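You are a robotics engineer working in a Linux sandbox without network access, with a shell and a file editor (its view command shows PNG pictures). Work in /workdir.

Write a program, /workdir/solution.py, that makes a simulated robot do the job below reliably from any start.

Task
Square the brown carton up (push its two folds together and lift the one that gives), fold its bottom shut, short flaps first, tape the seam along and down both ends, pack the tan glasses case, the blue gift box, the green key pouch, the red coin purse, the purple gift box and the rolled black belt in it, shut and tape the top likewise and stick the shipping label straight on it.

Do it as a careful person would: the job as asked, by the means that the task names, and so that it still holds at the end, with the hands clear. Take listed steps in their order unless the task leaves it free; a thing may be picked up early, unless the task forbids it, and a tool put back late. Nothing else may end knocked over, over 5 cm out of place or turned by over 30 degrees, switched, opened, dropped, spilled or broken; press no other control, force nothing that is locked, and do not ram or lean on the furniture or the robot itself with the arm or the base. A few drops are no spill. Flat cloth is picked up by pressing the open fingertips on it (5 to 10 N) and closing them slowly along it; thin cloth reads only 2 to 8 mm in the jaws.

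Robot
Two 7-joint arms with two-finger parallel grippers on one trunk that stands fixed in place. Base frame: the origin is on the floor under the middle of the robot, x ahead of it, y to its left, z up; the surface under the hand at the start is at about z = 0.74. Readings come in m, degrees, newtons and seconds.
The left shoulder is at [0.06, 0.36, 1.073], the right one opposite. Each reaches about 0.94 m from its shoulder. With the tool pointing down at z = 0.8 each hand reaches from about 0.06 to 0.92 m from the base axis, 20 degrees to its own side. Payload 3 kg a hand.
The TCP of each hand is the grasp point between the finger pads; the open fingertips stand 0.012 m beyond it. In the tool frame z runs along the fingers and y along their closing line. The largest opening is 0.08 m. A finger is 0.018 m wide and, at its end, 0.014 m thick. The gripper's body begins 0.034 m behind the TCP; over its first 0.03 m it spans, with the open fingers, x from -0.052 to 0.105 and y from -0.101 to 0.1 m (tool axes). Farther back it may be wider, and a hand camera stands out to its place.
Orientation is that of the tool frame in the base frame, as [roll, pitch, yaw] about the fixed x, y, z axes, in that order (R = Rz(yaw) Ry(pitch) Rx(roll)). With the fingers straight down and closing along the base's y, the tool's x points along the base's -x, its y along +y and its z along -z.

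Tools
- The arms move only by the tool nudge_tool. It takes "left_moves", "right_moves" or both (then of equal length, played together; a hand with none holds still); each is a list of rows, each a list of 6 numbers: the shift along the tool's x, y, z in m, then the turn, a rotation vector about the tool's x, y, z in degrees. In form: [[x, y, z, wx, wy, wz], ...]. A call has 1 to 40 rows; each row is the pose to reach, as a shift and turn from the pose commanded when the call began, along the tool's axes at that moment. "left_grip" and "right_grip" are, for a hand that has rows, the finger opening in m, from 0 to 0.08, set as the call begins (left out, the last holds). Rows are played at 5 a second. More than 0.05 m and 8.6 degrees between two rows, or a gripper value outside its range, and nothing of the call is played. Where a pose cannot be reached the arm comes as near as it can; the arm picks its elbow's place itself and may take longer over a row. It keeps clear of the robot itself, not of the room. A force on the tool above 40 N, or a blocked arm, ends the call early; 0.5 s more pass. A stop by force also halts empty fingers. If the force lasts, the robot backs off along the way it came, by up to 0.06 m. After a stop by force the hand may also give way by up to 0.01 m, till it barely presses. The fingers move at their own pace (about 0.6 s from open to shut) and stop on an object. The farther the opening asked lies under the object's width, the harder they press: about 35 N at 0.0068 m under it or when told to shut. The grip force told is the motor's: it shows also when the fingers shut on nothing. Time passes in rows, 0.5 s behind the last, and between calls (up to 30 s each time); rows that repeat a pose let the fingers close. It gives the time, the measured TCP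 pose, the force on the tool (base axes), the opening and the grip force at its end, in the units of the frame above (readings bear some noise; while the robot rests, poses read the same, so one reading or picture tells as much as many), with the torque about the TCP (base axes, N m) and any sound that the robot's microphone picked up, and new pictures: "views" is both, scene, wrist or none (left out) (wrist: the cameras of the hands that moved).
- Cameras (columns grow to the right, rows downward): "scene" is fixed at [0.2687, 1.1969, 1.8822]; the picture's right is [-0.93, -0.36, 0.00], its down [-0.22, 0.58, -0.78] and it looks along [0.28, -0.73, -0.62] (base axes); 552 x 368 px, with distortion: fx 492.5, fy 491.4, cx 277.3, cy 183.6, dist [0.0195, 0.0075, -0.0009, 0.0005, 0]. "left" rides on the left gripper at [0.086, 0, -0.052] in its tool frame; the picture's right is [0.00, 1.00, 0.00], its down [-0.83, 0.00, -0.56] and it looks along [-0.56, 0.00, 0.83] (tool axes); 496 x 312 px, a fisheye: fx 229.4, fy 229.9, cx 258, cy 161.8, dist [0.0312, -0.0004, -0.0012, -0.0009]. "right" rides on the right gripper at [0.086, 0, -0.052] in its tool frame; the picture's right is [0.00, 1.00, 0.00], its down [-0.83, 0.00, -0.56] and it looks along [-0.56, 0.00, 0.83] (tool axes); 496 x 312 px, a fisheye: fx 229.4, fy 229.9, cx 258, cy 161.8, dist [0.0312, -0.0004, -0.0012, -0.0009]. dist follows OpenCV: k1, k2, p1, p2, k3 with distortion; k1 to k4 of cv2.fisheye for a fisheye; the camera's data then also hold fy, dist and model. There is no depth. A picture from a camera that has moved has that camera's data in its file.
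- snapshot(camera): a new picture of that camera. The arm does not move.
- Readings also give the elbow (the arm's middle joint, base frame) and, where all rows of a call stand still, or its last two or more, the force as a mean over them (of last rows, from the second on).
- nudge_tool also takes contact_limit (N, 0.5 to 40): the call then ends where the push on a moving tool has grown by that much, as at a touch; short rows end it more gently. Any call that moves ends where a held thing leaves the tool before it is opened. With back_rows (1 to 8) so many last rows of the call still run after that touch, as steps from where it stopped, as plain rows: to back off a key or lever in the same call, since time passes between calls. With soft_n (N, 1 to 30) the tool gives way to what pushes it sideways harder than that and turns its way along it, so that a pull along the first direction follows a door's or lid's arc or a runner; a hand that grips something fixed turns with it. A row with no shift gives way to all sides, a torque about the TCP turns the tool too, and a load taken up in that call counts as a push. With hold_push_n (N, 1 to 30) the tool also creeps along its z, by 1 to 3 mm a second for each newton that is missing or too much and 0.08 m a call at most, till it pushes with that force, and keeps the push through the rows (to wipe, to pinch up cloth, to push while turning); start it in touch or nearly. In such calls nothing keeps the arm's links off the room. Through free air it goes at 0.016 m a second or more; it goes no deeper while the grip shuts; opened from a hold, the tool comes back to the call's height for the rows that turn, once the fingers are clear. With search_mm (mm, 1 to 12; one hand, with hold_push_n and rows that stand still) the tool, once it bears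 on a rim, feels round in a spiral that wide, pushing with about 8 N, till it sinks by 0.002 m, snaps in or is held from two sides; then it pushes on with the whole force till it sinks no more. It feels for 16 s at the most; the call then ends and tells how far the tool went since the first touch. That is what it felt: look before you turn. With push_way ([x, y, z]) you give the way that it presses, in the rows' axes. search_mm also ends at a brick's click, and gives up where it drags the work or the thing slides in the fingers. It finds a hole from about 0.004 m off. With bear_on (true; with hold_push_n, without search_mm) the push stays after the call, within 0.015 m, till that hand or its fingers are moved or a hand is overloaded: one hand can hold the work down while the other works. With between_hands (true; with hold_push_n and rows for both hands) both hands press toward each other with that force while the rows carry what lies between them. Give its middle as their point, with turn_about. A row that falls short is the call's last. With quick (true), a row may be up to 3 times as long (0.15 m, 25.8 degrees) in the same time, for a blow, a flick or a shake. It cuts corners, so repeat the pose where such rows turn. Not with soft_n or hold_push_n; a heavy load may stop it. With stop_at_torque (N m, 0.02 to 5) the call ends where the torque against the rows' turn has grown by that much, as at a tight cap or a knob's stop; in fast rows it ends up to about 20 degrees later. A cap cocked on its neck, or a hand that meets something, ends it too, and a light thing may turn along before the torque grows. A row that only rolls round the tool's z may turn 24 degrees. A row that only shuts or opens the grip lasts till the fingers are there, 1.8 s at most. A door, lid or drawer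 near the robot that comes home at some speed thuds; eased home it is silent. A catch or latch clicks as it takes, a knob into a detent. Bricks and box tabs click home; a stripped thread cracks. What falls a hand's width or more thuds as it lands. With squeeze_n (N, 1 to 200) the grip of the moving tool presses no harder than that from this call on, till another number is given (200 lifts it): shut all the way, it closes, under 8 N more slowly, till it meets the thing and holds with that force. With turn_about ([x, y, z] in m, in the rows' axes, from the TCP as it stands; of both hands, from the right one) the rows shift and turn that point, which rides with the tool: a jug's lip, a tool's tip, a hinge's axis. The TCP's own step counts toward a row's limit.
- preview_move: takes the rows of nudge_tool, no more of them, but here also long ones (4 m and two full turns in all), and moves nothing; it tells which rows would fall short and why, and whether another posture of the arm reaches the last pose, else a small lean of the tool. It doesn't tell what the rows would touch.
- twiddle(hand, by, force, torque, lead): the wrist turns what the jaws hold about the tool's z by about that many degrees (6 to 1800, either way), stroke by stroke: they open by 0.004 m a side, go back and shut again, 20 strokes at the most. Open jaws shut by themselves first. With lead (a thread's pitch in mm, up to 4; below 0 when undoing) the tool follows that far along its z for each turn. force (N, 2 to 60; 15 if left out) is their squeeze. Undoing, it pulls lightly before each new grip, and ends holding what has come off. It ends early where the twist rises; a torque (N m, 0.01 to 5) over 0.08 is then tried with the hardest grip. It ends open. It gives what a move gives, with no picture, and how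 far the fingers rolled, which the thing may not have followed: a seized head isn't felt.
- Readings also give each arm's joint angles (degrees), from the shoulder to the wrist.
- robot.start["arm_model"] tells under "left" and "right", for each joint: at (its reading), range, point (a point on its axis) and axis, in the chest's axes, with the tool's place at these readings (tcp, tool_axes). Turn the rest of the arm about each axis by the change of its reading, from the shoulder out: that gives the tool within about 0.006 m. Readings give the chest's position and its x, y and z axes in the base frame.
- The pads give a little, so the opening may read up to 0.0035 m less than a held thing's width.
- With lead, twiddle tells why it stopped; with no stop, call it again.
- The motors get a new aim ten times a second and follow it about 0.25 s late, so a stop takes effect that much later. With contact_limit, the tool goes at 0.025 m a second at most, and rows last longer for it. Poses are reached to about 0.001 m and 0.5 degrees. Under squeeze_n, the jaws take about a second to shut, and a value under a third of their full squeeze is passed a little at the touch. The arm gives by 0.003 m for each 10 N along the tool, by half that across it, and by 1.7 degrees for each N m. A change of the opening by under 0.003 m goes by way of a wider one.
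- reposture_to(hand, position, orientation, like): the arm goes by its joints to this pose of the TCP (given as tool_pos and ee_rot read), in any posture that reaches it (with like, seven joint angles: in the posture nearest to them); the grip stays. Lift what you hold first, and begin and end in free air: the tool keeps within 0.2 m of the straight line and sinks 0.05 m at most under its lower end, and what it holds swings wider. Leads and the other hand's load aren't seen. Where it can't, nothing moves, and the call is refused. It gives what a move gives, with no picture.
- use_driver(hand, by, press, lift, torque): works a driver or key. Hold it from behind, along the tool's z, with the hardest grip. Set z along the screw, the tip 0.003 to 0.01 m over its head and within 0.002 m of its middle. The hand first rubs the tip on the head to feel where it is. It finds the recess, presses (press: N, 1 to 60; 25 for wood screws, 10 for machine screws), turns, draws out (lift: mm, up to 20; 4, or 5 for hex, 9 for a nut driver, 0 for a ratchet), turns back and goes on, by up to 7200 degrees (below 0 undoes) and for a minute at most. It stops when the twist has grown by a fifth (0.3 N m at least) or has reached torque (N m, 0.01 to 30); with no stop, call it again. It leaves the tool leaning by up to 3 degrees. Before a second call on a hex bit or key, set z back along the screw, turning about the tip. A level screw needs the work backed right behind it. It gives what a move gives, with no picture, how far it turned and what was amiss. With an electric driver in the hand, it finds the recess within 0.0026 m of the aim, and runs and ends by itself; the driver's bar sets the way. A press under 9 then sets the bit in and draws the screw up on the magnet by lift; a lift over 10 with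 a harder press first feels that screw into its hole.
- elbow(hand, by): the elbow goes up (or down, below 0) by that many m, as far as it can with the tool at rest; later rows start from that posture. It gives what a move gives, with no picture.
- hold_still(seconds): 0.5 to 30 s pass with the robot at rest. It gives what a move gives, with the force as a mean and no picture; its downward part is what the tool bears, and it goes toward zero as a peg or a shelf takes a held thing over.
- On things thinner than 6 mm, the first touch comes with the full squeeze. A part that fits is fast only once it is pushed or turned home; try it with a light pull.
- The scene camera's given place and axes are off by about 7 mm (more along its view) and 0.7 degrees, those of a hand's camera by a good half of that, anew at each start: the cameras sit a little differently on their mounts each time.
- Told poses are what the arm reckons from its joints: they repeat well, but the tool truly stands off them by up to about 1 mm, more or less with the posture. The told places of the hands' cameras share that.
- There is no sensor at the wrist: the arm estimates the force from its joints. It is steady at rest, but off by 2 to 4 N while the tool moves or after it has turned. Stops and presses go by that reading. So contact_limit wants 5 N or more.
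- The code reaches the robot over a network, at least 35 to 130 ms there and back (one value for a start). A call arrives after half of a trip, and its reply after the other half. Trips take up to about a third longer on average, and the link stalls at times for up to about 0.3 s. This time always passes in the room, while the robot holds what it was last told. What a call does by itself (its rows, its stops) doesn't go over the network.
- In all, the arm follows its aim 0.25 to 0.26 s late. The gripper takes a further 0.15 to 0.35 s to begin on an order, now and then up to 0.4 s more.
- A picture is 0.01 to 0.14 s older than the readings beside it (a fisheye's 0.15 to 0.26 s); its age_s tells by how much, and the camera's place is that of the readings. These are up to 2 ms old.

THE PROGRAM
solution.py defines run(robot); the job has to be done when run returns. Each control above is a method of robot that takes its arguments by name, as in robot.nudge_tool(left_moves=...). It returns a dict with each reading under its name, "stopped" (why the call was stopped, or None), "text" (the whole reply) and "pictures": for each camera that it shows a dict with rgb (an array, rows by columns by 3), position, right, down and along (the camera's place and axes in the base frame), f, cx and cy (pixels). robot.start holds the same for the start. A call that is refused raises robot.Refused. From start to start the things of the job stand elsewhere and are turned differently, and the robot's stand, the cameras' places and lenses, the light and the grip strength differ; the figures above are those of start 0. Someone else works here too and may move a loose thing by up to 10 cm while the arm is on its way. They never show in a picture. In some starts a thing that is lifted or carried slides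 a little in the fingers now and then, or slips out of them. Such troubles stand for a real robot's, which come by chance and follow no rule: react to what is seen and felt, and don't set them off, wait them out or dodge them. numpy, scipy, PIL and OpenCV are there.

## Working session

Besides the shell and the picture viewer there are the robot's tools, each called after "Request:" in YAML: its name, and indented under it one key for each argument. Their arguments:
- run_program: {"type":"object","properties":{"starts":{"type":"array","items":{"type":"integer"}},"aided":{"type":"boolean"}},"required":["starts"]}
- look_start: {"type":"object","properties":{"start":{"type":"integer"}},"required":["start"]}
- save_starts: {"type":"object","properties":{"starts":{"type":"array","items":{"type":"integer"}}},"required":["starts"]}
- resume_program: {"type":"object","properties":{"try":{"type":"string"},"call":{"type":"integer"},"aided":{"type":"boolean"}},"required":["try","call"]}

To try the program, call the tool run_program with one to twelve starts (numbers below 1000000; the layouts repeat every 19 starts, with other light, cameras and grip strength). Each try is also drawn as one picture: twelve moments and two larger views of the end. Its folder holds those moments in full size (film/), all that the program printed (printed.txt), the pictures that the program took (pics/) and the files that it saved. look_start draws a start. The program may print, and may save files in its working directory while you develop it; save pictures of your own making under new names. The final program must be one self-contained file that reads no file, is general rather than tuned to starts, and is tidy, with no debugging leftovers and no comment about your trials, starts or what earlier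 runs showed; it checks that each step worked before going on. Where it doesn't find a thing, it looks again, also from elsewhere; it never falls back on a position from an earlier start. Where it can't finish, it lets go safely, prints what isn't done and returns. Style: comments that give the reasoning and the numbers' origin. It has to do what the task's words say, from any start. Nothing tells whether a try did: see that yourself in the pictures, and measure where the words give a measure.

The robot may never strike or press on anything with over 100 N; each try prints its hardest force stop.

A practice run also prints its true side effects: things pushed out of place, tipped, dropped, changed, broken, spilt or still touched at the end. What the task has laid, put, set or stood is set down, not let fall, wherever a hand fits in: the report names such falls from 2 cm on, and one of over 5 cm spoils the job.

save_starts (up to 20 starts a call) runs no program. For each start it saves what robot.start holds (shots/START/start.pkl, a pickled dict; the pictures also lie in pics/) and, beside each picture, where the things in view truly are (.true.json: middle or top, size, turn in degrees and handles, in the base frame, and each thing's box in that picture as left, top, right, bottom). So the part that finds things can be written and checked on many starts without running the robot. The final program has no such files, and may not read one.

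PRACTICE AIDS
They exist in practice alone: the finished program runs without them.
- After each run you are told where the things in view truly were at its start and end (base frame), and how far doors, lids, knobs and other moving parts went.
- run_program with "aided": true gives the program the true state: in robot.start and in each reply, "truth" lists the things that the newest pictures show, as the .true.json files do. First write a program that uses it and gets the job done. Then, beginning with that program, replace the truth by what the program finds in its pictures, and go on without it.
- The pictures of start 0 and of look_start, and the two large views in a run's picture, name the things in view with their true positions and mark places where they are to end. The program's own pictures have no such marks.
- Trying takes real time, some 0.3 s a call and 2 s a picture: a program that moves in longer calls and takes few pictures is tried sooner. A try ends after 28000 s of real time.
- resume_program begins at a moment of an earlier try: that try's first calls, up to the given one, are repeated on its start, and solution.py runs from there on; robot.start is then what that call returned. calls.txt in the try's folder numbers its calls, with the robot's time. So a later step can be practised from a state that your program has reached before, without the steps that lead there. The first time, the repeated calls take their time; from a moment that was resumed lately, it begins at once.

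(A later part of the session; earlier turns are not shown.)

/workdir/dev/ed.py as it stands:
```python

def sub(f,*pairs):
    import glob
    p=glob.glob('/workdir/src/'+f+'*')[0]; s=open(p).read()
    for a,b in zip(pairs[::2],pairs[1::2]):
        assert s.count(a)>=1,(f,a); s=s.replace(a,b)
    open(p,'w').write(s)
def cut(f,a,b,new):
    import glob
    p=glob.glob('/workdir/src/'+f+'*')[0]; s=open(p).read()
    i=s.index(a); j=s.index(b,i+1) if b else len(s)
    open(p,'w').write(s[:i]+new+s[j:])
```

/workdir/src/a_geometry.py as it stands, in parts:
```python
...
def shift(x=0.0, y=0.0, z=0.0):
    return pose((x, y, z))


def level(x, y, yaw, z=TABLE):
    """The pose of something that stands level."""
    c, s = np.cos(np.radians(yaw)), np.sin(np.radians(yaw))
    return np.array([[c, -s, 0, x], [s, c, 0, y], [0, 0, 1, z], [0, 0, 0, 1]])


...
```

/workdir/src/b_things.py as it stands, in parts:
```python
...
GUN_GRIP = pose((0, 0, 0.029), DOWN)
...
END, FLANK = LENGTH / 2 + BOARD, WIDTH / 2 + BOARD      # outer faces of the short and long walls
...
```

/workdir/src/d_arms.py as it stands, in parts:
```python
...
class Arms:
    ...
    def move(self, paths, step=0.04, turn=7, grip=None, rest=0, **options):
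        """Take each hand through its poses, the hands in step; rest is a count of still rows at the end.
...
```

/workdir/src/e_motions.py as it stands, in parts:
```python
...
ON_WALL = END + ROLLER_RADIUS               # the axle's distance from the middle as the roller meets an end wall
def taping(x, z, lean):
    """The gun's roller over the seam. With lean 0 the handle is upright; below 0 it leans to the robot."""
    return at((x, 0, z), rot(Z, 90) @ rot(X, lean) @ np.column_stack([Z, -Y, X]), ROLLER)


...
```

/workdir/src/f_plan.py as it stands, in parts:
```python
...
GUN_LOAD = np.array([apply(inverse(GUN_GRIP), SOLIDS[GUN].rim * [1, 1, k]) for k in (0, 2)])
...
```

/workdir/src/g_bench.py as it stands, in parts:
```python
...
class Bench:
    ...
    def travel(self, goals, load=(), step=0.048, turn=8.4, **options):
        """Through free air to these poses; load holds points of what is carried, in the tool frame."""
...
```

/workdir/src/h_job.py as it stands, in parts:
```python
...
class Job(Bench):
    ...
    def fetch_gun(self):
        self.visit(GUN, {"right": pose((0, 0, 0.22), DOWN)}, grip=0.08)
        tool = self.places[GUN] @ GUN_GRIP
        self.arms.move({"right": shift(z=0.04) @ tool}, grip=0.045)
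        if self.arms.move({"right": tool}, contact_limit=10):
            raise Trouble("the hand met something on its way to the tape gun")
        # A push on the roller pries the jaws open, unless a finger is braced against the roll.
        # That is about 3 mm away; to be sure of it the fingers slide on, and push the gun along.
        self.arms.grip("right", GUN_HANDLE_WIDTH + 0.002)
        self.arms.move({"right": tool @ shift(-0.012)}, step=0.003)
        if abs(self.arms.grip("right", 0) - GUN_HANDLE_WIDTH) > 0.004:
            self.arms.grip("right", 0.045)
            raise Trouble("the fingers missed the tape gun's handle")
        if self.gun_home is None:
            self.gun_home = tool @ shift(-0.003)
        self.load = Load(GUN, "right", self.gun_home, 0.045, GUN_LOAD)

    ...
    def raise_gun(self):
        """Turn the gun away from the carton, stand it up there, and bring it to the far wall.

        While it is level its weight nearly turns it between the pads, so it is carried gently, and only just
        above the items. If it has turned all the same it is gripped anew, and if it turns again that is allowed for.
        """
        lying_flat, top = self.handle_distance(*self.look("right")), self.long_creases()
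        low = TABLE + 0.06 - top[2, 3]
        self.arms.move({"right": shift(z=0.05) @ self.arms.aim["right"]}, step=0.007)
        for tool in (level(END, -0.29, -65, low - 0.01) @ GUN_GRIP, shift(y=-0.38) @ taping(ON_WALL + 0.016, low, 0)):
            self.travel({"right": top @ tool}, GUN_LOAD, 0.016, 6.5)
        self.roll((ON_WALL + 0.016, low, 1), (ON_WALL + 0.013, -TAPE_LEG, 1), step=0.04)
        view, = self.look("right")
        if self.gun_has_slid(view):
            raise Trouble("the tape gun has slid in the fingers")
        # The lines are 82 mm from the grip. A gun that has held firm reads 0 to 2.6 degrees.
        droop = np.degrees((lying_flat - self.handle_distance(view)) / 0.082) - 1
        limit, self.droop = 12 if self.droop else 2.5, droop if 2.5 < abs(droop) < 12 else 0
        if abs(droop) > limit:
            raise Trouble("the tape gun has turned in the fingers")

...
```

```bash
cd /workdir && python3 - <<'E'
exec(open('dev/ed.py').read())
sub('h_','''Turn the gun away from the carton, stand it up there, and bring it to the far wall.''','''Stand the gun up a gun's length to the right of the carton, and bring it to the far wall.''',
'''        for tool in (level(END, -0.29, -65, low - 0.01) @ GUN_GRIP, shift(y=-0.38) @ taping(ON_WALL + 0.016, low, 0)):
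            self.travel({"right": top @ tool}, GUN_LOAD, 0.016, 6.5)
''','''        self.travel({"right": top @ shift(y=-0.38) @ taping(ON_WALL + 0.016, low, 0)}, GUN_LOAD, 0.016, 5)
''',
'''        self.arms.move({"right": shift(z=0.04) @ tool}, grip=0.045)
        if self.arms.move({"right": tool}, contact_limit=10):''','''        self.arms.move({"right": tool @ shift(z=-0.04)}, grip=0.045)
        if self.arms.move({"right": tool}, contact_limit=10):''')
E
diff keep/src_076/h_job.py src/h_job.py; cat src/a_geometry.py src/b_things.py src/c_vision.py
```

```text
3c3
< TRIES = 5               # of one step, before the job is given up
---
> TRIES = 8               # of one step, before the job is given up
107c107
<         _, hand, tool, opening, corners = self.load
---
>         name, hand, tool, opening, corners = self.load
110a111,112
>         if name == GUN:
>             self.places[GUN] = self.gun_home @ inverse(GUN_GRIP)
335c337
<         self.arms.move({"right": shift(z=0.04) @ tool}, grip=0.045)
---
>         self.arms.move({"right": tool @ shift(z=-0.04)}, grip=0.045)
350,351c352,354
<         """Whether the handle's end, 123 mm behind the grip, has come into view. If so, the load is noted as it now is."""
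<         share = view.share(["red"], apply(self.arms.tool("right"), np.linspace((0, 0, -0.014), (0.085, 0, -0.014), 50)))
---
>         """Whether the handle's end, 123 mm behind the grip, has come into view; the load is noted as it now is."""
>         handle = np.linspace((0, 0, -0.014), (0.085, 0, -0.014), 50)
>         share = view.share(["red"], apply(self.arms.tool("right"), handle))
381c384
<         """Stand the gun up to the right of the carton, and bring it behind the left hand to the far wall.
---
>         """Stand the gun up a gun's length to the right of the carton, and bring it to the far wall.
386c389,390
<         lying_flat, low = self.handle_distance(*self.look("right")), TABLE + 0.06 - self.long_creases()[2, 3]
---
>         lying_flat, top = self.handle_distance(*self.look("right")), self.long_creases()
>         low = TABLE + 0.06 - top[2, 3]
388c392
<         self.travel({"right": shift(-0.02, -0.22) @ self.gun_at(ON_WALL + 0.02, low, 0)}, GUN_LOAD, 0.016, 5)
---
>         self.travel({"right": top @ shift(y=-0.38) @ taping(ON_WALL + 0.016, low, 0)}, GUN_LOAD, 0.016, 5)
472a477,479
>             if self.is_raised(GUN):     # it has fallen on an item, and the grip is only exact from the table
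>                 self.put_back()
>                 self.fetch_gun()
721,722c728,730
<         """Note where an item is, on whichever face and on whatever it has landed; gives its attitude."""
<         for attitude in ATTITUDES[name]:
---
>         """Note where a thing is, on whichever face and on whatever it has landed; gives its attitude."""
>         attitudes = ATTITUDES.get(name, [name])
>         for attitude in attitudes:
726c734
<             for raised, attitude in product((0, 0.015, 0.045, 0.075), ATTITUDES[name]):
---
>             for raised, attitude in product((0, 0.015, 0.045, 0.075), attitudes):
733a742,743
>         for other in PACKING.keys() & self.places.keys():       # it may have knocked them aside
>             self.locate(other, views)
782,783c792
<             self.places.pop(GUN, None)
<             self.survey([GUN])
---
>             self.look_for_fallen(GUN)
"""Erect a flat carton, tape its bottom, pack six things, tape its top and label it.

Lengths are in m, angles in degrees, forces in N; a pose is a 4 x 4 matrix in the base frame.
Every place comes from the hand cameras: models of known size are fitted to the outlines in
the pictures, and each thing is looked at again just before it is touched.
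"""
from contextlib import suppress
from functools import partial
from itertools import islice, product
from typing import NamedTuple

import cv2
import numpy as np
from scipy.ndimage import binary_fill_holes
from scipy.optimize import least_squares
from scipy.spatial import ConvexHull
from scipy.spatial.transform import Rotation

# ---------------------------------------------------------------------------- geometry

X, Y, Z = np.eye(3)
DOWN = np.diag([-1.0, 1.0, -1.0])       # fingers down, closing along y, camera toward the robot
HANDS = ("left", "right")
SIDE = {"left": 1, "right": -1}
OTHER = {"left": "right", "right": "left"}
TABLE = 0.74
TIP = 0.012                             # the fingertips stand this far beyond the TCP
FINGER_HALF_WIDTH = 0.009
FINGER_THICKNESS = 0.014


class Trouble(Exception):
    """A step did not work; the text says what was seen or felt."""


def rot(axis, degrees):
    return cv2.Rodrigues(axis * np.radians(degrees))[0]


def pose(position=(0, 0, 0), rotation=np.eye(3)):
    result = np.eye(4)
    result[:3, :3], result[:3, 3] = rotation, position
    return result


def shift(x=0.0, y=0.0, z=0.0):
    return pose((x, y, z))


def level(x, y, yaw, z=TABLE):
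    """The pose of something that stands level."""
    c, s = np.cos(np.radians(yaw)), np.sin(np.radians(yaw))
    return np.array([[c, -s, 0, x], [s, c, 0, y], [0, 0, 1, z], [0, 0, 0, 1]])


def at(place, rotation, point=(0, 0, TIP)):
    """The tool pose that brings a point of the tool to a place."""
    return pose(np.asarray(place, float) - rotation @ np.asarray(point, float), rotation)


def apply(frame, points):
    return np.asarray(points, float) @ frame[:3, :3].T + frame[:3, 3]


def inverse(frame):
    return pose(-frame[:3, :3].T @ frame[:3, 3], frame[:3, :3].T)


def turn_vector(rotation):
    return cv2.Rodrigues(np.ascontiguousarray(rotation))[0].ravel()


def nudged(frame, change):
    """A frame after a shift along its own axes and a turn about them (a rotation vector in radians)."""
    return frame @ pose(change[:3], cv2.Rodrigues(change[3:])[0])


def yaw_of(place):
    return np.degrees(np.arctan2(place[1, 0], place[0, 0]))


def flattened(place):
    """The same place and heading, but level on the table."""
    return level(*place[:2, 3], yaw_of(place))


def between(a, b, share):
    turn = cv2.Rodrigues(turn_vector(a[:3, :3].T @ b[:3, :3]) * share)[0]
    return pose(a[:3, 3] * (1 - share) + b[:3, 3] * share, a[:3, :3] @ turn)


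def apart(a, b):
    """Distance and angle between two poses."""
    return (np.linalg.norm(a[:3, 3] - b[:3, 3]),
            np.degrees(np.linalg.norm(turn_vector(a[:3, :3].T @ b[:3, :3]))))


def offset(a, b, per_degree=0.002):
    """How far apart two poses are as one length: a degree moves the carton's ends by 2 mm, an item's by 1."""
    return np.dot(apart(a, b), (1, per_degree))


def steps_needed(a, b, step, turn):
    distance, angle = apart(a, b)
    return max(1, int(np.ceil(max(distance / step, angle / turn) - 1e-6)))


def wrap(degrees, period=360):
    return (degrees + period / 2) % period - period / 2


def sweep(start, end, step):
    """Evenly spaced values from start to end, both included, at most step apart."""
    return np.linspace(start, end, int(np.ceil(abs(end - start) / step)) + 1)


def sin(degrees):
    return np.sin(np.radians(degrees))


def cos(degrees):
    return np.cos(np.radians(degrees))


# ---------------------------------------------------------------------------- the things
# All sizes in this section are measured on the things themselves.

def rectangle(x0, x1, y0, y1):
    return np.array([[x0, y0], [x1, y0], [x1, y1], [x0, y1]], float)


def rounded(length, width, radius, x=0.0, y=0.0):
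    """A rectangle with round corners; a disc if both sides are twice the radius."""
    angles = np.arange(9, 360, 18)
    ring = np.column_stack([cos(angles), sin(angles)])
    return radius * ring + np.sign(ring) * [length / 2 - radius, width / 2 - radius] + [x, y]


def disc(x, y, radius):
    return rounded(2 * radius, 2 * radius, radius, x, y)


def prism(outline, z0, z1):
    """A convex part, as its lower and upper ring of corners."""
    return np.array([np.column_stack([outline, np.full(len(outline), z)]) for z in (z0, z1)])


class Shape:
    """Convex parts that share their colours, with sample points along their edges.

    heights are those at which the whole ground plan lies within the thing.
    """

    def __init__(self, colours, heights, parts, spacing=0.005):
        self.colours, self.heights, self.parts = colours, heights, parts
        points, tangents = [], []
        for low, high in parts:
            for starts, ends in ((low, np.roll(low, 1, 0)), (high, np.roll(high, 1, 0)), (low, high)):
                for start, end in zip(starts, ends):
                    length = np.linalg.norm(end - start)
                    count = int(length / spacing + 0.7)
                    points += [start + (end - start) * (i + 0.5) / count for i in range(count)]
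                    tangents += [(end - start) / length] * count
        self.points, self.tangents = np.array(points), np.array(tangents)


class Item:
    """A thing to pack. Its frame lies on the table under its middle, x along its length."""

    def __init__(self, colours, length, width, height, padded=False):
        self.length, self.width, self.height = length, width, height
        self.round, self.padded = length == width, padded
        self.grip_height = 0.8 * height     # so high that the fingertips stay off the floor in a tilt
        if padded:                          # its rounded cover looks 2 mm larger all round than it grips
            part = prism(rounded(length + 0.004, width + 0.004, 0.013), 0.004, height - 0.004)
        elif self.round:
            part = prism(disc(0, 0, width / 2), 0, height)
        elif length == height:              # a round thing on its rim
            part = prism(disc(0, height / 2, height / 2), -width / 2, width / 2)[..., [0, 2, 1]]
        else:
            part = prism(rectangle(-length / 2, length / 2, -width / 2, width / 2), 0, height)
        self.shape = Shape(colours, (0.25 * height, 0.75 * height), [part], 0.004)


CASE, PURSE, BELT = "tan glasses case", "red coin purse", "rolled black belt"
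BLUE, GREEN, PURPLE = "blue gift box", "green key pouch", "purple gift box"
CARTON, GUN, LABEL = "carton", "tape gun", "shipping label"
ITEMS = {
    GREEN: Item(["green"], 0.084, 0.040, 0.022, padded=True),
    PURSE: Item(["red"], 0.074, 0.050, 0.024, padded=True),
    CASE: Item(["tan", "tape", "card"], 0.134, 0.049, 0.032, padded=True),
    PURPLE: Item(["purple"], 0.070, 0.045, 0.028),
    BLUE: Item(["blue"], 0.095, 0.058, 0.022),
    BELT: Item(["dark", "beige"], 0.056, 0.056, 0.030),
}
# What has slipped from the fingers may land on a narrow face; until it is laid flat it counts as another item.
ATTITUDES = {name: [name, f"{name} on its side", f"{name} on end"] for name in ITEMS}
ITEMS.update({ATTITUDES[name][index]: Item(item.shape.colours, along, item.height, up, item.padded)
              for name, item in ITEMS.items()
              for index, along, up in ((1, item.length, item.width), (2, item.width, item.length))})

# The gun lies on its side. It is gripped as near its heavy roll as the fingers fit; its frame is on
# the table under that place, x toward the roller. It is known by its red handle and hub.
GUN_GRIP = pose((0, 0, 0.029), DOWN)
GUN_HANDLE_WIDTH = 0.022
GUN_SHAPE = Shape(["red"], [0.042], [prism(rectangle(-0.120, 0.008, -0.011, 0.011), 0.015, 0.043),
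                                     prism(disc(0.071, 0.026, 0.038), 0.053, 0.055)])

# The label's frame is on the table under its middle, x from its free end into the feeder.
LABEL_LENGTH, LABEL_WIDTH, FEEDER_HEIGHT = 0.114, 0.076, 0.075
LABEL_OUTLINE = rectangle(-LABEL_LENGTH / 2, LABEL_LENGTH / 2, -LABEL_WIDTH / 2, LABEL_WIDTH / 2)
LABEL_SHAPE = Shape(["white"], [FEEDER_HEIGHT], [prism(LABEL_OUTLINE, FEEDER_HEIGHT - 0.0002, FEEDER_HEIGHT)])

# The carton: inner length and width, board, flaps, and the flaps' creases from the walls' middle.
LENGTH, WIDTH, BOARD, FLAP = 0.240, 0.170, 0.004, 0.085
SHORT_CREASE, LONG_CREASE = 0.047, 0.051
END, FLANK = LENGTH / 2 + BOARD, WIDTH / 2 + BOARD      # outer faces of the short and long walls
FLAP_END = LONG_CREASE + FLAP
FOLD = (LENGTH + WIDTH) / 2                             # the flat carton's folds from its middle
CARD = ["card", "tan", "tape", "beige"]                 # card looks richer in shadow, paler at a slant

# The flat carton's frame: x along its folds, away from the robot. The right fold is the higher.
FLAT_SHAPE = Shape(["card"], [0.007], [prism(rectangle(-FLAP_END, FLAP_END, -FOLD, 0.032), 0.010, 0.014),
                                       prism(rectangle(-0.132, 0.132, -FOLD, FOLD), 0.005, 0.008),
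                                       prism(rectangle(-FLAP_END, FLAP_END, -0.032, FOLD), 0.0, 0.004)], 0.008)


def tube_shape(angle):
    """The opened carton lying on a long wall, its short walls at this angle to the table.

    As with the flat one, its frame is under the middle between the folds.
    """
    rise = WIDTH * np.array([-cos(angle), sin(angle)]) + [0, BOARD]
    left, right = (np.array([side * (LENGTH / 2 + BOARD * sin(angle)) - rise[0] / 2, BOARD / 2]) for side in (1, -1))
    section = np.array([right, left, left + rise, right + rise])
    return Shape(CARD, (0.01, rise[1]), [np.roll(prism(section, -0.134, 0.134), 1, axis=2)], 0.008)


def box_shape(middle, short=None, long=None):
    """The standing carton, x along its seam, with the middle of its walls at this height.

    short and long are the angles of the upper flaps (0 upright, 90 shut), one for both or one for each,
    the one toward +x or +y first; None leaves them out.
    """
    parts = [prism(rectangle(-x, x, -y, y), 0.002, middle + LONG_CREASE)       # the walls leave the corners open
             for x, y in ((END, WIDTH / 2 - 0.001), (LENGTH / 2 - 0.001, FLANK))]
    for yaw, reach, half, crease, angle in ((0, END, WIDTH / 2, SHORT_CREASE, short),
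                                            (90, FLANK, LENGTH / 2, LONG_CREASE, long)):
        if angle is not None:
            flap = prism(rectangle(-BOARD / 2, BOARD / 2, 0.002 - half, half - 0.002), 0, FLAP)
            hinge = (reach - BOARD / 2, 0, middle + crease)
            parts += [apply(level(0, 0, yaw + turn, 0) @ pose(hinge, rot(Y, -bend)), flap)
                      for turn, bend in zip((0, 180), np.broadcast_to(angle, 2))]
    return Shape(CARD, (0.01, middle + SHORT_CREASE), parts, 0.008)


# ---------------------------------------------------------------------------- vision

# Colours as (log red/green, log blue/green, log brightness), each less the table's own value,
# which takes out a camera's cast and exposure. They are medians over pictures of the things.
PALETTE = [
    ("table", 0.00, 0.00, 0.0), ("table", 0.03, 0.00, -0.6), ("wall", -0.35, -0.17, -0.1),
    ("card", 0.54, -0.31, 0.1), ("card", 0.57, -0.33, -0.7), ("beige", 0.44, -0.17, -0.3),
    ("tan", 0.70, -0.48, 0.0), ("tape", 0.71, -0.65, -0.2),
    ("red", 1.15, -0.09, -0.3), ("red", 0.90, -0.07, -0.5),
    ("blue", 0.03, 0.42, -0.5), ("blue", 0.15, 0.27, -0.2),
    ("green", -0.02, -0.24, -0.4), ("green", 0.00, -0.18, -0.9),
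    ("purple", 0.60, 0.45, -0.4), ("purple", 0.55, 0.25, 0.0), ("purple", 0.38, 0.32, -1.0),
    ("dark", 0.38, -0.03, -0.6), ("dark", 0.30, 0.06, -1.1),
    ("grey", 0.33, 0.01, 0.1), ("white", 0.33, 0.02, 0.6),
]
COLOUR_NAMES = np.array([entry[0] for entry in PALETTE])
COLOUR_VALUES = np.array([entry[1:] for entry in PALETTE], np.float32)
COLOUR_WEIGHTS = np.float32([1, 1, 0.25])   # shadows change brightness four times as much as hue
MAP_STEP = 0.004
MAP_X = np.arange(0.36, 1.10, MAP_STEP)     # the part of the room that the arms can reach
MAP_Y = np.arange(-0.90, 0.90, MAP_STEP)
MOUNT_SPREAD = np.array([0.004] * 3 + [np.radians(0.4)] * 3)    # as stated for a hand camera


def cells(points):
    """The rows and columns of the map that these points lie in."""
    return tuple(np.int32(np.clip((points[..., k] - axis[0]) / MAP_STEP, 0, len(axis) - 1))
                 for k, axis in enumerate((MAP_X, MAP_Y)))


def patches(mask):
    """The connected parts of a map, numbered from 1; what is under 28 mm across is left out."""
    return cv2.connectedComponents(cv2.morphologyEx(np.uint8(mask), cv2.MORPH_OPEN, np.ones((7, 7))))[1]


def sample(image, pixels):
    pixels = pixels.astype(np.float32)
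    return cv2.remap(image, pixels[..., 0], pixels[..., 1], cv2.INTER_LINEAR)


def cast(points, eye, z):
    """Where the rays from the eye through these points meet the level z."""
    return eye[:2] + (points[:, :2] - eye[:2]) * ((eye[2] - z) / (eye[2] - points[:, 2:]))


class View:
    """A picture of a hand camera, its pixels sorted by colour."""

    def __init__(self, picture, hand, tool, opening, mounts, load=None):
        self.picture, self.hand, self.mounts = picture, hand, mounts
        self.told = pose(picture["position"],
                         np.column_stack([picture[axis] for axis in ("right", "down", "along")]))
        self.rgb = cv2.GaussianBlur(np.float32(picture["rgb"]), (0, 0), 0.8)
        self.open = self.beside_fingers(tool, opening, load)
        log = np.log(self.rgb + 8)
        tones = np.dstack([log[..., 0] - log[..., 1], log[..., 2] - log[..., 1], log.mean(2)])
        self.tones = tones - self.table_tone(tones)
        misfit = [(((self.tones - value) * COLOUR_WEIGHTS) ** 2).sum(2) for value in COLOUR_VALUES]
        self.colour, self.regions = np.argmin(misfit, 0), {}

    def beside_fingers(self, tool, opening, load):
        """1 where the picture shows the room: inside the lens's circle, and off the fingers and an item in them."""
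        clear = np.uint8(self.rgb.max(2) > 7)
        parts = [prism(rectangle(-0.011, 0.011, side * (opening / 2 + inner), side * (opening / 2 + outer)), z0, z1)
                 for side in (1, -1)
                 for z0, z1, inner, outer in ((-0.012, 0.014, -0.003, 0.017), (-0.045, -0.012, 0.002, 0.029))]
        if load and load.hand == self.hand and load.name in ITEMS:
            parts.append(load.corners)
        for part in parts:
            cv2.fillConvexPoly(clear, cv2.convexHull(np.int32(self.project(apply(tool, part.reshape(-1, 3))))), 0)
        return np.float32(clear)

    def table_tone(self, tones):
        """The table is the blue-green surface in front of the robot; the walls are a purer green."""
        grid = np.stack(np.meshgrid(np.arange(0.55, 1.0, 0.01), np.arange(-0.7, 0.7, 0.01), [TABLE]), -1)
        pixels = self.project(grid[:, :, 0])
        seen = sample(tones, pixels)[sample(self.open, pixels) > 0.99]
        teal = seen[(seen[:, 0] < -0.17) & (seen[:, 0] > -0.5) & (abs(seen[:, 1] + 0.04) < 0.13)]
        return np.median(teal, 0) if len(teal) > 20 else np.float32([-0.33, -0.05, 4.77])

    def camera(self):
        return nudged(self.told, self.mounts[self.hand])

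    def project(self, points):
        """Pixels of base-frame points, by OpenCV's fisheye model."""
        local = apply(inverse(self.camera()), points)
        radius = np.hypot(local[..., 0], local[..., 1]) + 1e-12
        angle = np.minimum(np.arctan2(radius, local[..., 2]), 1.5)
        bent = angle * np.polyval(list(self.picture["dist"])[::-1] + [1], angle ** 2) / radius
        p = self.picture
        return local[..., :2] * bent[..., None] * [p["f"], p["fy"]] + [p["cx"], p["cy"]]

    def trust(self, points):
        """How much this view counts for these points: the steeper it looks at them, the less is hidden."""
        ray = points - self.camera()[:3, 3]
        return (ray[..., 2] / np.linalg.norm(ray, axis=-1)) ** 6

    def mask(self, colours):
        return np.float32(np.isin(COLOUR_NAMES, colours)[self.colour])

    def region(self, colours):
        """Where a thing of these colours is, with its print and studs, and what is seen through it."""
        key = tuple(colours)
        if key not in self.regions:
            closed = cv2.morphologyEx(self.mask(colours), cv2.MORPH_CLOSE, np.ones((3, 3)))
            self.regions[key] = np.float32(binary_fill_holes(closed))
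        return self.regions[key]

    def share(self, colours, points):
        """The share of the visible ones among these points that show one of the colours."""
        pixels = self.project(points)[None]
        visible = sample(self.open, pixels)
        return float((sample(self.mask(colours), pixels) * visible).sum() / max(visible.sum(), 1))

    def tones_along(self, frame, start, end):
        """The tones at 400 points on a line that is given in a frame."""
        return sample(self.tones, self.project(apply(frame, np.linspace(start, end, 400)))[None])[0]

    def outline(self, shape, place):
        """The shape's sample points that lie on its outline, their pixels and outward normals."""
        eye = self.camera()[:3, 3]
        world = apply(place, shape.points)
        flat = cast(world, eye, TABLE)
        along = cast(apply(place, shape.points + 0.001 * shape.tangents), eye, TABLE) - flat
        across = along[:, ::-1] * [1, -1] / (np.linalg.norm(along, axis=1, keepdims=True) + 1e-12)
        hulls = [ConvexHull(cast(apply(place, part.reshape(-1, 3)), eye, TABLE), qhull_options="QJ").equations
                 for part in shape.parts]

        def outside(distance):
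            probe = flat + distance * across
            return np.all([(probe @ h[:, :2].T + h[:, 2]).max(1) > 0 for h in hulls], 0)

        way = 1.0 * (outside(0.0004) & outside(0.01)) - (outside(-0.0004) & outside(-0.01))
        keep = way != 0
        pixels, ahead, beyond = (
            self.project(np.column_stack([spot, np.full(len(spot), TABLE)])[keep])
            for spot in (flat, flat + along, flat + 0.001 * way[:, None] * across))
        normals = (ahead - pixels)[:, ::-1] * [1, -1]
        normals *= (np.sign((normals * (beyond - pixels)).sum(1))
                    / (np.linalg.norm(normals, axis=1) + 1e-12))[:, None]
        return shape.points[keep], pixels, normals

    def edges(self, shape, place, reach):
        """Look up to reach pixels across the outline for the step out of the shape's colours.

        Gives the points that found one, its pixels, the normals, and how many points were in view.
        """
        points, pixels, normals = self.outline(shape, place)
        reach = round(reach * max(1, 0.25 / apart(self.told, place)[0]))       # at least 1 mm for each pixel asked
        offsets = np.arange(-reach - 3, reach + 3.1, 0.5)
        lines = pixels[:, None] + offsets[:, None] * normals[:, None]
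        rgb, own, clear = (sample(image, lines) for image in (self.rgb, self.region(shape.colours), self.open))

        def moved(values, by):
            return values[:, 6 + by:len(offsets) - 6 + by]

        # The colours 2 to 3 pixels to either side say which step is meant; its steepest place
        # says where it is, whatever the blur.
        gate = (np.maximum(moved(own, -4), moved(own, -6)) * (1 - np.maximum(moved(own, 4), moved(own, 6)))
                * moved(clear, -6) * moved(clear, 6))
        before, slope, after = (np.linalg.norm(moved(rgb, k + 1) - moved(rgb, k - 1), axis=2) for k in (-1, 0, 1))
        centre = offsets[6:-6]
        score = (gate > 0.5) * (slope >= before) * (slope >= after) * slope / (1 + (centre / reach) ** 2)
        rows, best = np.arange(len(points)), score.argmax(1)
        a, b, c = before[rows, best], slope[rows, best], after[rows, best]
        steepest = centre[best] + 0.25 * (a - c) / np.minimum(a - 2 * b + c, -1e-6)
        found = score[rows, best] > 2
        in_view = int((clear[:, len(offsets) // 2] > 0.99).sum())
        return points[found], (pixels + steepest[:, None] * normals)[found], normals[found], in_view


def colour_map(views, colours, heights=(0,)):
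    """A map of the table: how much each cell shows these colours at all these heights, and whether it is seen.

    With the heights of a thing's foot and top, just its ground plan is left of its outline.
    """
    grid = np.stack(np.meshgrid(np.add(heights, TABLE), MAP_X, MAP_Y, indexing="ij"), -1)[..., [1, 2, 0]]
    total, weights = 0, 0
    for view in views:
        mask = view.mask(colours) if "table" in colours else view.region(colours)
        layers = [view.project(layer) for layer in grid]
        own, seen = (np.min([sample(image, pixels) for pixels in layers], 0) for image in (mask, view.open))
        weight = seen * view.trust(grid[0])
        total, weights = total + weight * own, weights + weight
    return np.float32(total / (weights + 1e-9)), np.float32(weights > 1e-4)


def search(views, shape, yaws, allowed, on_table, raised):
    """Slide the shape's ground plan over the colour map. Gives (score, pose) for each yaw, the best first.

    The inside should have the shape's colours, and a 12 mm band around it should not; with
    on_table the band should show the table. The score is 1 at most.
    """
    own, seen = colour_map(views, shape.colours, np.add(shape.heights, raised))
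    foreign = own + 0.4 * (seen - colour_map(views, ["table"], shape.heights[-1:])[0]) if on_table else own

    def mean(image, kernel):
        total, count = (cv2.filter2D(i, -1, kernel, borderType=cv2.BORDER_CONSTANT) for i in (image, seen))
        return total / np.maximum(count, 0.7 * kernel.sum())

    found = []
    for yaw in yaws:
        corners = [apply(level(0, 0, yaw), part.reshape(-1, 3))[:, 1::-1] / MAP_STEP
                   for part in shape.parts if part[..., 2].min() < 0.08]       # flaps are no part of the ground plan
        half = int(max(abs(c).max() for c in corners)) + 6
        inside = np.zeros((2 * half + 1,) * 2, np.float32)
        for c in corners:
            cv2.fillConvexPoly(inside, cv2.convexHull(np.int32(np.round(c + half))), 1)
        band = cv2.dilate(inside, np.ones((9, 9))) - cv2.dilate(inside, np.ones((3, 3)))
        score = np.where(allowed, mean(own, inside) - mean(foreign, band), -9)
        i, j = np.unravel_index(score.argmax(), score.shape)
        found.append((float(score[i, j]), level(MAP_X[i], MAP_Y[j], yaw, TABLE + raised)))
    return sorted(found, key=lambda option: -option[0])


def fit(views, things, reaches=(8, 4, 2), calibrate=False, tilting=False):
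    """Move each (shape, pose) until its outline lies on the edges in the views: on its level, unless tilting.

    With calibrate, the errors of the cameras' mounts are fitted too; views with differently turned
    hands tell them apart from the things' places. Gives the poses, and for each the share of its
    visible outline that found an edge.
    """
    shapes, places = zip(*things)
    mounts = views[0].mounts
    freedoms = np.diag([0.001] * 3 + [np.radians(1)] * 3)[range(6) if tilting else [0, 1, 5]]
    count = len(freedoms) * len(places)
    for reach in reaches:
        matches = [(view, k, *view.edges(shape, places[k], reach))
                   for view in views for k, shape in enumerate(shapes)]

        def moved(values):
            if calibrate:
                mounts.update(zip(HANDS, values[count:].reshape(2, 6) * MOUNT_SPREAD))
            return list(map(nudged, places, values[:count].reshape(len(places), -1) @ freedoms))

        def misses(values):
            now = moved(values)
            pixels = [((view.project(apply(now[k], points)) - found) * normals).sum(1)
                      for view, k, points, found, normals, _ in matches]
            return np.concatenate(pixels + [0.05 * values[:count], 2 * values[count:]])

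        start = np.concatenate([np.zeros(count)] + [mounts[hand] / MOUNT_SPREAD for hand in HANDS if calibrate])
        places = moved(least_squares(misses, start, loss="soft_l1", f_scale=reach / 5, max_nfev=25).x)
    counts = np.zeros((len(places), 2))
    for view, k, points, _, _, in_view in matches:
        counts[k] += view.trust(places[k][:3, 3]) * np.array([len(points), in_view])
    return places, counts[:, 0] / np.maximum(counts[:, 1], 0.5)
```

```bash
cd /workdir && cat src/d_arms.py src/e_motions.py
```

```text
# ---------------------------------------------------------------------------- the arms

# The arm as robot.start["arm_model"] gives it, with all joints at zero. The elbow's lower limit
# is raised to 30 degrees, since the arm is fully stretched at 27.
JOINT_LIMITS = np.array([[-164, 164], [-99, 99], [-164, 164], [30, 174],
                         [-164, 164], [-33, 179], [-209, 119]], float)
SPARE = np.array([3, 3, 3, 3, 5, 6, 8])     # plans keep this far from the limits
LINKS = np.array([[0, 0, 0], [0, 0, 0], [0, 0, 0], [0.0825, 0, 0.316],
                  [-0.0825, 0, 0.384], [0, 0, 0], [-0.088, 0, 0]])
WRIST_TO_TCP = 0.207
ARM_RADIUS = 0.058
SHOULDER = {hand: np.array([0.06, 0.36 * SIDE[hand], 1.073]) for hand in HANDS}
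# Each hand rests ahead of its shoulder, above the tallest the carton ever stands (0.272 m).
PARK = {hand: pose((0.56, 0.38 * SIDE[hand], 1.08), DOWN) for hand in HANDS}
PARK_JOINTS = np.array([0, -8, 0, 127, 0, 62, 0], float)


def forward(hand, joints):
    """The tool's pose, and the place and axis of each joint."""
    place, rotation, places, axes = SHOULDER[hand], np.eye(3), [], []
    for index, angle in enumerate(np.radians(joints)):
        place = place + rotation @ LINKS[index]
        axis = Y if index % 2 else -SIDE[hand] * Z
        places.append(place)
        axes.append(rotation @ axis)
        rotation = rotation @ cv2.Rodrigues(axis * angle)[0]
    return pose(place + WRIST_TO_TCP * rotation[:, 2], rotation), np.array(places), np.array(axes)


def follow(hand, joints, path):
    """The joints along a path, by least joint motion as the robot does it; None if out of reach."""
    postures = []
    for goal in subdivide([forward(hand, joints)[0]] + list(path), 0.04, 8):
        for _ in range(15):
            tool, places, axes = forward(hand, joints)
            miss = np.r_[goal[:3, 3] - tool[:3, 3], 0.3 * turn_vector(goal[:3, :3] @ tool[:3, :3].T)]
            if abs(miss).max() < 3e-4:
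                break
            jacobian = np.vstack([np.cross(axes, tool[:3, 3] - places).T, 0.3 * axes.T])
            change = jacobian.T @ np.linalg.solve(jacobian @ jacobian.T + 1e-4 * np.eye(6), miss)
            joints = np.clip(joints + np.degrees(change), JOINT_LIMITS[:, 0] + SPARE, JOINT_LIMITS[:, 1] - SPARE)
        else:
            return None
        postures.append(joints)
    return postures


def subdivide(path, step, turn):
    """The poses after the first one, with more put in so that none is farther than step and turn."""
    poses = []
    for a, b in zip(path, path[1:]):
        count = steps_needed(a, b, step, turn)
        poses += [between(a, b, (i + 1) / count) for i in range(count)]
    return poses


def lean_and_twist(hand, tool, wrist_turn):
    """A tool's rotation as a twist about the vertical from DOWN, followed by a lean.

    Of the twists that differ by full turns, it is the one that suits this turn of the wrist's joints.
    """
    axis = np.cross(-Z, tool[:3, 2])
    lean = axis / (np.linalg.norm(axis) + 1e-12) * np.arccos(np.clip(-tool[2, 2], -1, 1))
    upright = cv2.Rodrigues(-lean)[0] @ tool[:3, :3] @ DOWN
    ahead = tool[:3, 3] - SHOULDER[hand]
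    expected = np.degrees(np.arctan2(ahead[1], ahead[0])) + SIDE[hand] * wrist_turn
    return lean, expected + wrap(np.degrees(np.arctan2(upright[1, 0], upright[0, 0])) - expected)


def swing(hand, joints, start, goal, count=8):
    """A straight way to the goal on which the wrist turns round the side that its range allows."""
    lean0, twist0 = lean_and_twist(hand, start, joints[6] + 0.8 * joints[4])
    lean1, twist1 = lean_and_twist(hand, goal, JOINT_LIMITS[6].mean())
    return [pose(start[:3, 3] * (1 - s) + goal[:3, 3] * s,
                 cv2.Rodrigues(lean0 * (1 - s) + lean1 * s)[0] @ rot(Z, twist0 * (1 - s) + twist1 * s) @ DOWN)
            for s in np.linspace(0, 1, count + 1)[1:]]


def from_park(hand, path):
    """The joints along a path that is begun from the resting pose; None if out of reach."""
    arrival = follow(hand, PARK_JOINTS, swing(hand, PARK_JOINTS, PARK[hand], path[0]))
    return arrival and follow(hand, arrival[-1], path)


def hand_points(opening):
    """Points on the gripper's surface in the tool frame, measured in pictures of the other hand."""
    half = opening / 2
    fingers = [(x, side * y, z) for side in (1, -1) for x in (-FINGER_HALF_WIDTH, 0, FINGER_HALF_WIDTH)
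               for y, z in ((half, TIP), (half + FINGER_THICKNESS, TIP), (half, -0.004),
                            (half + FINGER_THICKNESS, -0.004), (half + 0.025, -0.020))]
    body = product((-0.02, 0.02), np.linspace(-0.1, 0.1, 13), (-0.034, -0.1))
    housing = product((-0.053,), (-0.025, 0, 0.025), (-0.045, -0.08))
    camera = [(x, y, z) for y in (-0.016, 0.016) for x, z in ((0.06, -0.05), (0.105, -0.047), (0.115, -0.064))]
    wrist = [(x, y, -0.13) for x, y in disc(0, 0, 0.044)[::2]]
    return np.array([*fingers, *body, *housing, *camera, *wrist])


def arm_points(hand, joints):
    """Middles of balls of ARM_RADIUS that fill the wrist and the near half of the forearm.

    The forearm holds the wrist from one side, and so bulges toward the robot's middle.
    """
    _, places, axes = forward(hand, joints)
    return np.array([places[6]] + [places[5] + share * (places[3] - places[5]) - SIDE[hand] * bulge * axes[5]
                                   for share, bulge in ((0, 0), (0, 0.075), (0.2, 0.055), (0.4, 0.045), (0.55, 0))])


class Slipped(Trouble):
    """What a hand held has left its fingers."""


class OutOfReach(Trouble):
    """An arm did not get to a pose."""


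class Arms:
    """Moves the hands to poses in the base frame, and keeps the newest readings."""

    def __init__(self, robot):
        self.robot, self.reply = robot, robot.start
        self.aim = {hand: self.tool(hand) for hand in HANDS}
        self.sounds = ""        # what was heard since this was last emptied
        self.trail = []         # the rows since the hands were last in free air, with the fingers' openings

    def tool(self, hand):
        turn = Rotation.from_euler("xyz", self.reply[f"{hand}_ee_rot"], degrees=True)
        return pose(self.reply[f"{hand}_tool_pos"], turn.as_matrix())

    def joints(self, hand):
        return np.array(self.reply[f"{hand}_joint angles"], float)

    def force(self, hand):
        return np.array(self.reply.get(f"{hand}_mean force", self.reply[f"{hand}_wrist_force"]), float)

    def opening(self, hand):
        return self.reply[f"{hand}_grip_width"]

    def move(self, paths, step=0.04, turn=7, grip=None, rest=0, **options):
        """Take each hand through its poses, the hands in step; rest is a count of still rows at the end.

        Gives True if a contact_limit ended the move. Any other stop raises Trouble.
        """
        paths = {hand: [self.aim[hand]] + (path if isinstance(path, list) else [path])
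                 for hand, path in paths.items()}
        rows = []
        for index in range(max(map(len, paths.values())) - 1):
            legs = {hand: (path + [path[-1]] * (index + 1))[index:index + 2] for hand, path in paths.items()}
            count = max(steps_needed(a, b, step, turn) for a, b in legs.values())
            rows += [{hand: between(a, b, (i + 1) / count) for hand, (a, b) in legs.items()} for i in range(count)]
        rows += rows[-1:] * rest
        if grip is not None:
            options.update({f"{hand}_grip": float(grip) for hand in paths})
        return any(self.play(rows[first:first + 40], options) for first in range(0, len(rows), 40))

    def land(self, goals):
        """Straight to poses that bear on something; the last 8 mm go slowly, as a quick touch peaks above 40 N."""
        paths = {}
        for hand, goal in goals.items():
            length = max(apart(self.aim[hand], goal)[0], 0.008)
            paths[hand] = [between(goal, self.aim[hand], left / length) for left in sweep(0.008, 0, 0.002)]
        self.move(paths, step=0.015)

    def play(self, rows, options):
        """One call of nudge_tool, whose rows count from the pose that was last commanded."""
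        moves = {}
        for hand in rows[0]:
            steps = [inverse(self.aim[hand]) @ row[hand] for row in rows]
            moves[f"{hand}_moves"] = [np.r_[s[:3, 3], np.degrees(turn_vector(s[:3, :3]))].tolist() for s in steps]
        before = {hand: self.aim[hand] for hand in rows[0]}
        openings = {f"{hand}_grip": min(self.opening(hand), 0.08) for hand in before if f"{hand}_grip" in options}
        self.reply = self.robot.nudge_tool(**moves, **options)
        self.sounds += str(self.reply.get("heard") or "")
        stopped, short = self.reply["stopped"], "out of reach" in self.reply["text"]
        for hand in rows[0]:
            self.aim[hand] = self.tool(hand) if stopped or short else rows[-1][hand]
        came_to = np.argmin([sum(offset(row[hand], self.aim[hand]) for hand in row) for row in rows])
        self.trail.append(([before] + rows[:came_to], openings))
        if stopped and "left the tool" in stopped:
            raise Slipped("the load slipped out of the fingers")
        if short:
            raise OutOfReach("a hand could not reach its pose")
        if stopped and "changed by as much" not in stopped:
            raise Trouble(f"a move was stopped: {stopped}")
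        return bool(stopped)

    def retrace(self):
        """Go back the way the hands came, which is known to be free."""
        for rows, openings in self.trail[::-1]:
            with suppress(Trouble):
                self.move({hand: [row[hand] for row in rows[::-1]] for hand in rows[0]}, **openings)
        self.trail = []

    def grip(self, hand, opening, squeeze=200):
        """Set the fingers and wait for them; gives the opening that they come to."""
        self.move({hand: self.aim[hand]}, grip=opening, squeeze_n=squeeze)
        return self.opening(hand)

    def wait(self, seconds):
        for part in np.diff(sweep(0, seconds, 30)):
            self.reply = self.robot.hold_still(seconds=float(part))

    def settle(self, hand):
        """In free air a hand is where it is aimed; this clears what a stop under load left unsure."""
        self.aim[hand], self.trail = self.tool(hand), []

    def straighten(self, hand):
        """Bring an arm by its joints to the resting posture, which all plans begin with."""
        if abs(self.joints(hand) - PARK_JOINTS).max() > 12:
            self.reply = self.robot.reposture_to(hand=hand, position=PARK[hand][:3, 3].tolist(),
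                                                 orientation=[180, 0, 180], like=PARK_JOINTS.tolist())
            self.settle(hand)


# ---------------------------------------------------------------------------- the hands' poses
# Each function gives tool poses in the frame of the thing that is worked on.

def pressing_flat(hand, depth):
    """Open fingertips on the flat carton's walls, whose top slopes from 14 to 8 mm toward the left."""
    height = 0.014 if hand == "right" else 0.011
    return at((0, SIDE[hand] * 0.11, height - depth), rot(Z, -90 * SIDE[hand]) @ DOWN)


def pushing_left_fold(angle, preload):
    """The fingers' sides against the low fold, while the short walls stand at this angle.

    They begin flush with the card's edges: a push on an outer corner would lock the carton shut.
    """
    rotation = rot(X, np.interp(angle, [10, 40], [-3.5, -10])) @ rot(Z, -90) @ DOWN
    fold = FOLD - WIDTH * (1 - cos(angle)) / 2
    heel, tip, *housing = np.array([[FINGER_HALF_WIDTH, 0, TIP], [-FINGER_HALF_WIDTH, 0, TIP],
                                    [-0.052, 0, -0.05], [-0.052, 0, -0.1]]) @ rotation.T
    height = 0.001 - heel[2]
    # As the wall gets steep it meets the gripper's housing, which then does the pushing.
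    y = max([fold - tip[1]] + [fold - (height + p[2] - BOARD) * cos(angle) / sin(angle) - p[1] for p in housing])
    return pose((0, y - preload, height), rotation)


def lifting_right_fold(angle, preload):
    """The outer fingertip on the short wall's edge, close to the high fold's crease.

    As the fold opens, its two edges form a notch that keeps the fingertip. The hand leans so that
    the inner finger clears the top wall, and rests on it in the end.
    """
    foot = pose((0, WIDTH * (1 + cos(angle)) / 2 - FOLD, BOARD), rot(X, -angle))
    return at(apply(foot, (0, preload - WIDTH, -0.0015)),
              rot(X, np.interp(angle, [60, 88], [8, 3])) @ DOWN, (0, -0.04, TIP))


def bending_walls(angle, depth):
    """Past square: the inner fingertip presses on the top wall and carries it along. The hand leans for reach."""
    rotation = rot(X, np.interp(angle, [90, 110], [2, -2])) @ rot(Y, np.interp(angle, [90, 131], [0, -18])) @ DOWN
    spot = (-FINGER_HALF_WIDTH, 0.08 - LENGTH / 2 - WIDTH * cos(angle), 2 * BOARD + WIDTH * sin(angle) - depth)
    return at(spot, rotation, (FINGER_HALF_WIDTH, 0.04, TIP))


def clamping(hand, reach, up, roll, lean=0):
    """Fingertips against a wall that is reach from the carton's middle, the hand pointing inward.

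    With roll 0 the fingers close along x; lean raises the wrist, about the fingertips' upper edge.
    """
    side, edge = SIDE[hand], FINGER_HALF_WIDTH * np.sign(lean)
    inward = np.column_stack([Z, -side * X, -side * Y])
    return pose((0, 0, up), rot(Y, roll)) @ at((0, side * reach, edge), inward @ rot(Y, -lean), (edge, 0, TIP))


def clamping_low(hand, room):
    """At a long wall, with the wrists raised so that the arms clear the table."""
    return clamping(hand, FLANK + room, 0.01, 0, 30)


def on_flap(hinge, angle, radius, proud):
    """(outward, up) of a place on a flap that is folded inward by angle, proud of its mid-plane."""
    return hinge - radius * sin(angle) + proud * cos(angle), radius * cos(angle) + proud * sin(angle)


def folding_short(hand, angle):
    """The inner finger folds a short flap. The frame is at the creases' height, the seam along y.

    The gripper with its camera is as deep as the carton is wide; 27 mm ahead of the middle it
    passes between the long flaps. Up to 90 degrees the fingertip's outer edge bears, then its inner.
    """
    side = SIDE[hand]
    out, up = on_flap(END - BOARD / 2, angle, 0.055, 0.003)
    if angle < 0:
        out, up = END + 0.001 - FLAP * sin(angle), 0.055
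    out += np.interp(angle, [90, 110], [FINGER_THICKNESS, 0])
    return at((0.027, side * out, up), DOWN, (0, -side * 0.04, TIP))


def folding_long(hand, angle):
    """Both fingertips fold a long flap. The frame is at the creases' height, the seam along x."""
    side = SIDE[hand]
    out, up = on_flap(FLANK - BOARD / 2, angle, 0.055, 0.003)
    if angle < 0:
        out, up = FLANK + 0.001 - FLAP * sin(angle), 0.055
    edge = FINGER_HALF_WIDTH * np.sign(angle - 62)
    return at((0, side * out, up), rot(X, -25 * side) @ rot(Z, -90 * side) @ DOWN, (edge, 0, TIP))


def spreading_long(hand, angle):
    """From inside, the fingers' sides draw a long flap outward by this angle."""
    side = SIDE[hand]
    out, up = on_flap(FLANK - BOARD / 2, -angle, 0.065, -BOARD / 2)
    return at((0, side * out, up), rot(X, -10 * side) @ rot(Z, -90 * side) @ DOWN, (FINGER_HALF_WIDTH, 0, TIP))


def spreading_short(hand, angle):
    """Astride a short flap, the inner finger draws it outward by this angle."""
    side = SIDE[hand]
    out, up = on_flap(END - BOARD / 2, -angle, 0.065, -BOARD / 2)
    return at((0, side * out, up), DOWN, (0, -side * 0.03, TIP))


# The left hand holds the shut long flaps: first astride the seam, then from the side, off the tape.
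HOLD_ASTRIDE = at((-0.06, 0, 0), rot(Y, -15) @ DOWN)
HOLD_ASIDE = at((0.03, 0.065, -0.003), rot(X, -35) @ rot(Z, -90) @ DOWN, (FINGER_HALF_WIDTH, 0, TIP))
ROLLER = np.array([-0.170, -0.034, 0])      # the roller's axle in the frame of the hand that holds the gun
ROLLER_RADIUS = 0.0125
ON_WALL = END + ROLLER_RADIUS               # the axle's distance from the middle as the roller meets an end wall


def taping(x, z, lean):
    """The gun's roller over the seam. With lean 0 the handle is upright; below 0 it leans to the robot."""
    return at((x, 0, z), rot(Z, 90) @ rot(X, lean) @ np.column_stack([Z, -Y, X]), ROLLER)


# Leaning by 15 degrees, and 8 mm ahead of the middle, the gripper just fits down into the carton.
PACK_LEAN, PACK_AHEAD = 15, 0.008


def grasping(item, turn, lean=PACK_LEAN, ahead=PACK_AHEAD):
    """The fingers shut across the item, ahead of its middle; with a lean above 0 the camera's side is raised."""
    return level(0, 0, turn, 0) @ pose((ahead, 0, item.grip_height), rot(Y, lean) @ DOWN)


def inside(y, height, tilt=0):
    """The hand in the carton. The frame is on its floor, the seam along y."""
    return pose((PACK_AHEAD, y, height), rot(X, tilt) @ rot(Y, PACK_LEAN) @ DOWN)


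# The label bends like three stiff thirds; the first stands out over the feeder's edge. Any flatter
# than this pitch, the wrist runs out of range and the gripper's body meets the carton's top.
TAB, TAB_PITCH, TAB_HELD = LABEL_LENGTH / 3, 55, 0.018


def pinching_tab(bend=TAB_PITCH):
    """(tool, opening) with the tab's end on the lower pad, while the tab is bent up by this angle.

    The frame is at the middle of the flat label. The tab is flush with the pads when they meet.
    """
    opening = 2 * TAB * sin(TAB_PITCH - bend)
    end = (-TAB / 2 - TAB * cos(bend), 0, TAB * sin(bend))
    return at(end, rot(Y, TAB_PITCH - 90) @ rot(Z, -90) @ DOWN, (0, -opening / 2, TIP - TAB_HELD)), opening


def laying_label(angle, room):
    """The held label's far end stays in place, room above the frame, while the rest sinks from this angle."""
    return shift(2 * TAB * (1 - cos(angle)), 0, 2 * TAB * sin(angle) + room) @ pinching_tab()[0]


def holding_label(height):
    """The right fingertips over the label's far third; the hand leans so that the two forearms stay apart."""
    return at((TAB, 0, height), rot(Z, 135) @ rot(Y, -31) @ DOWN, (FINGER_HALF_WIDTH, 0, TIP))
```

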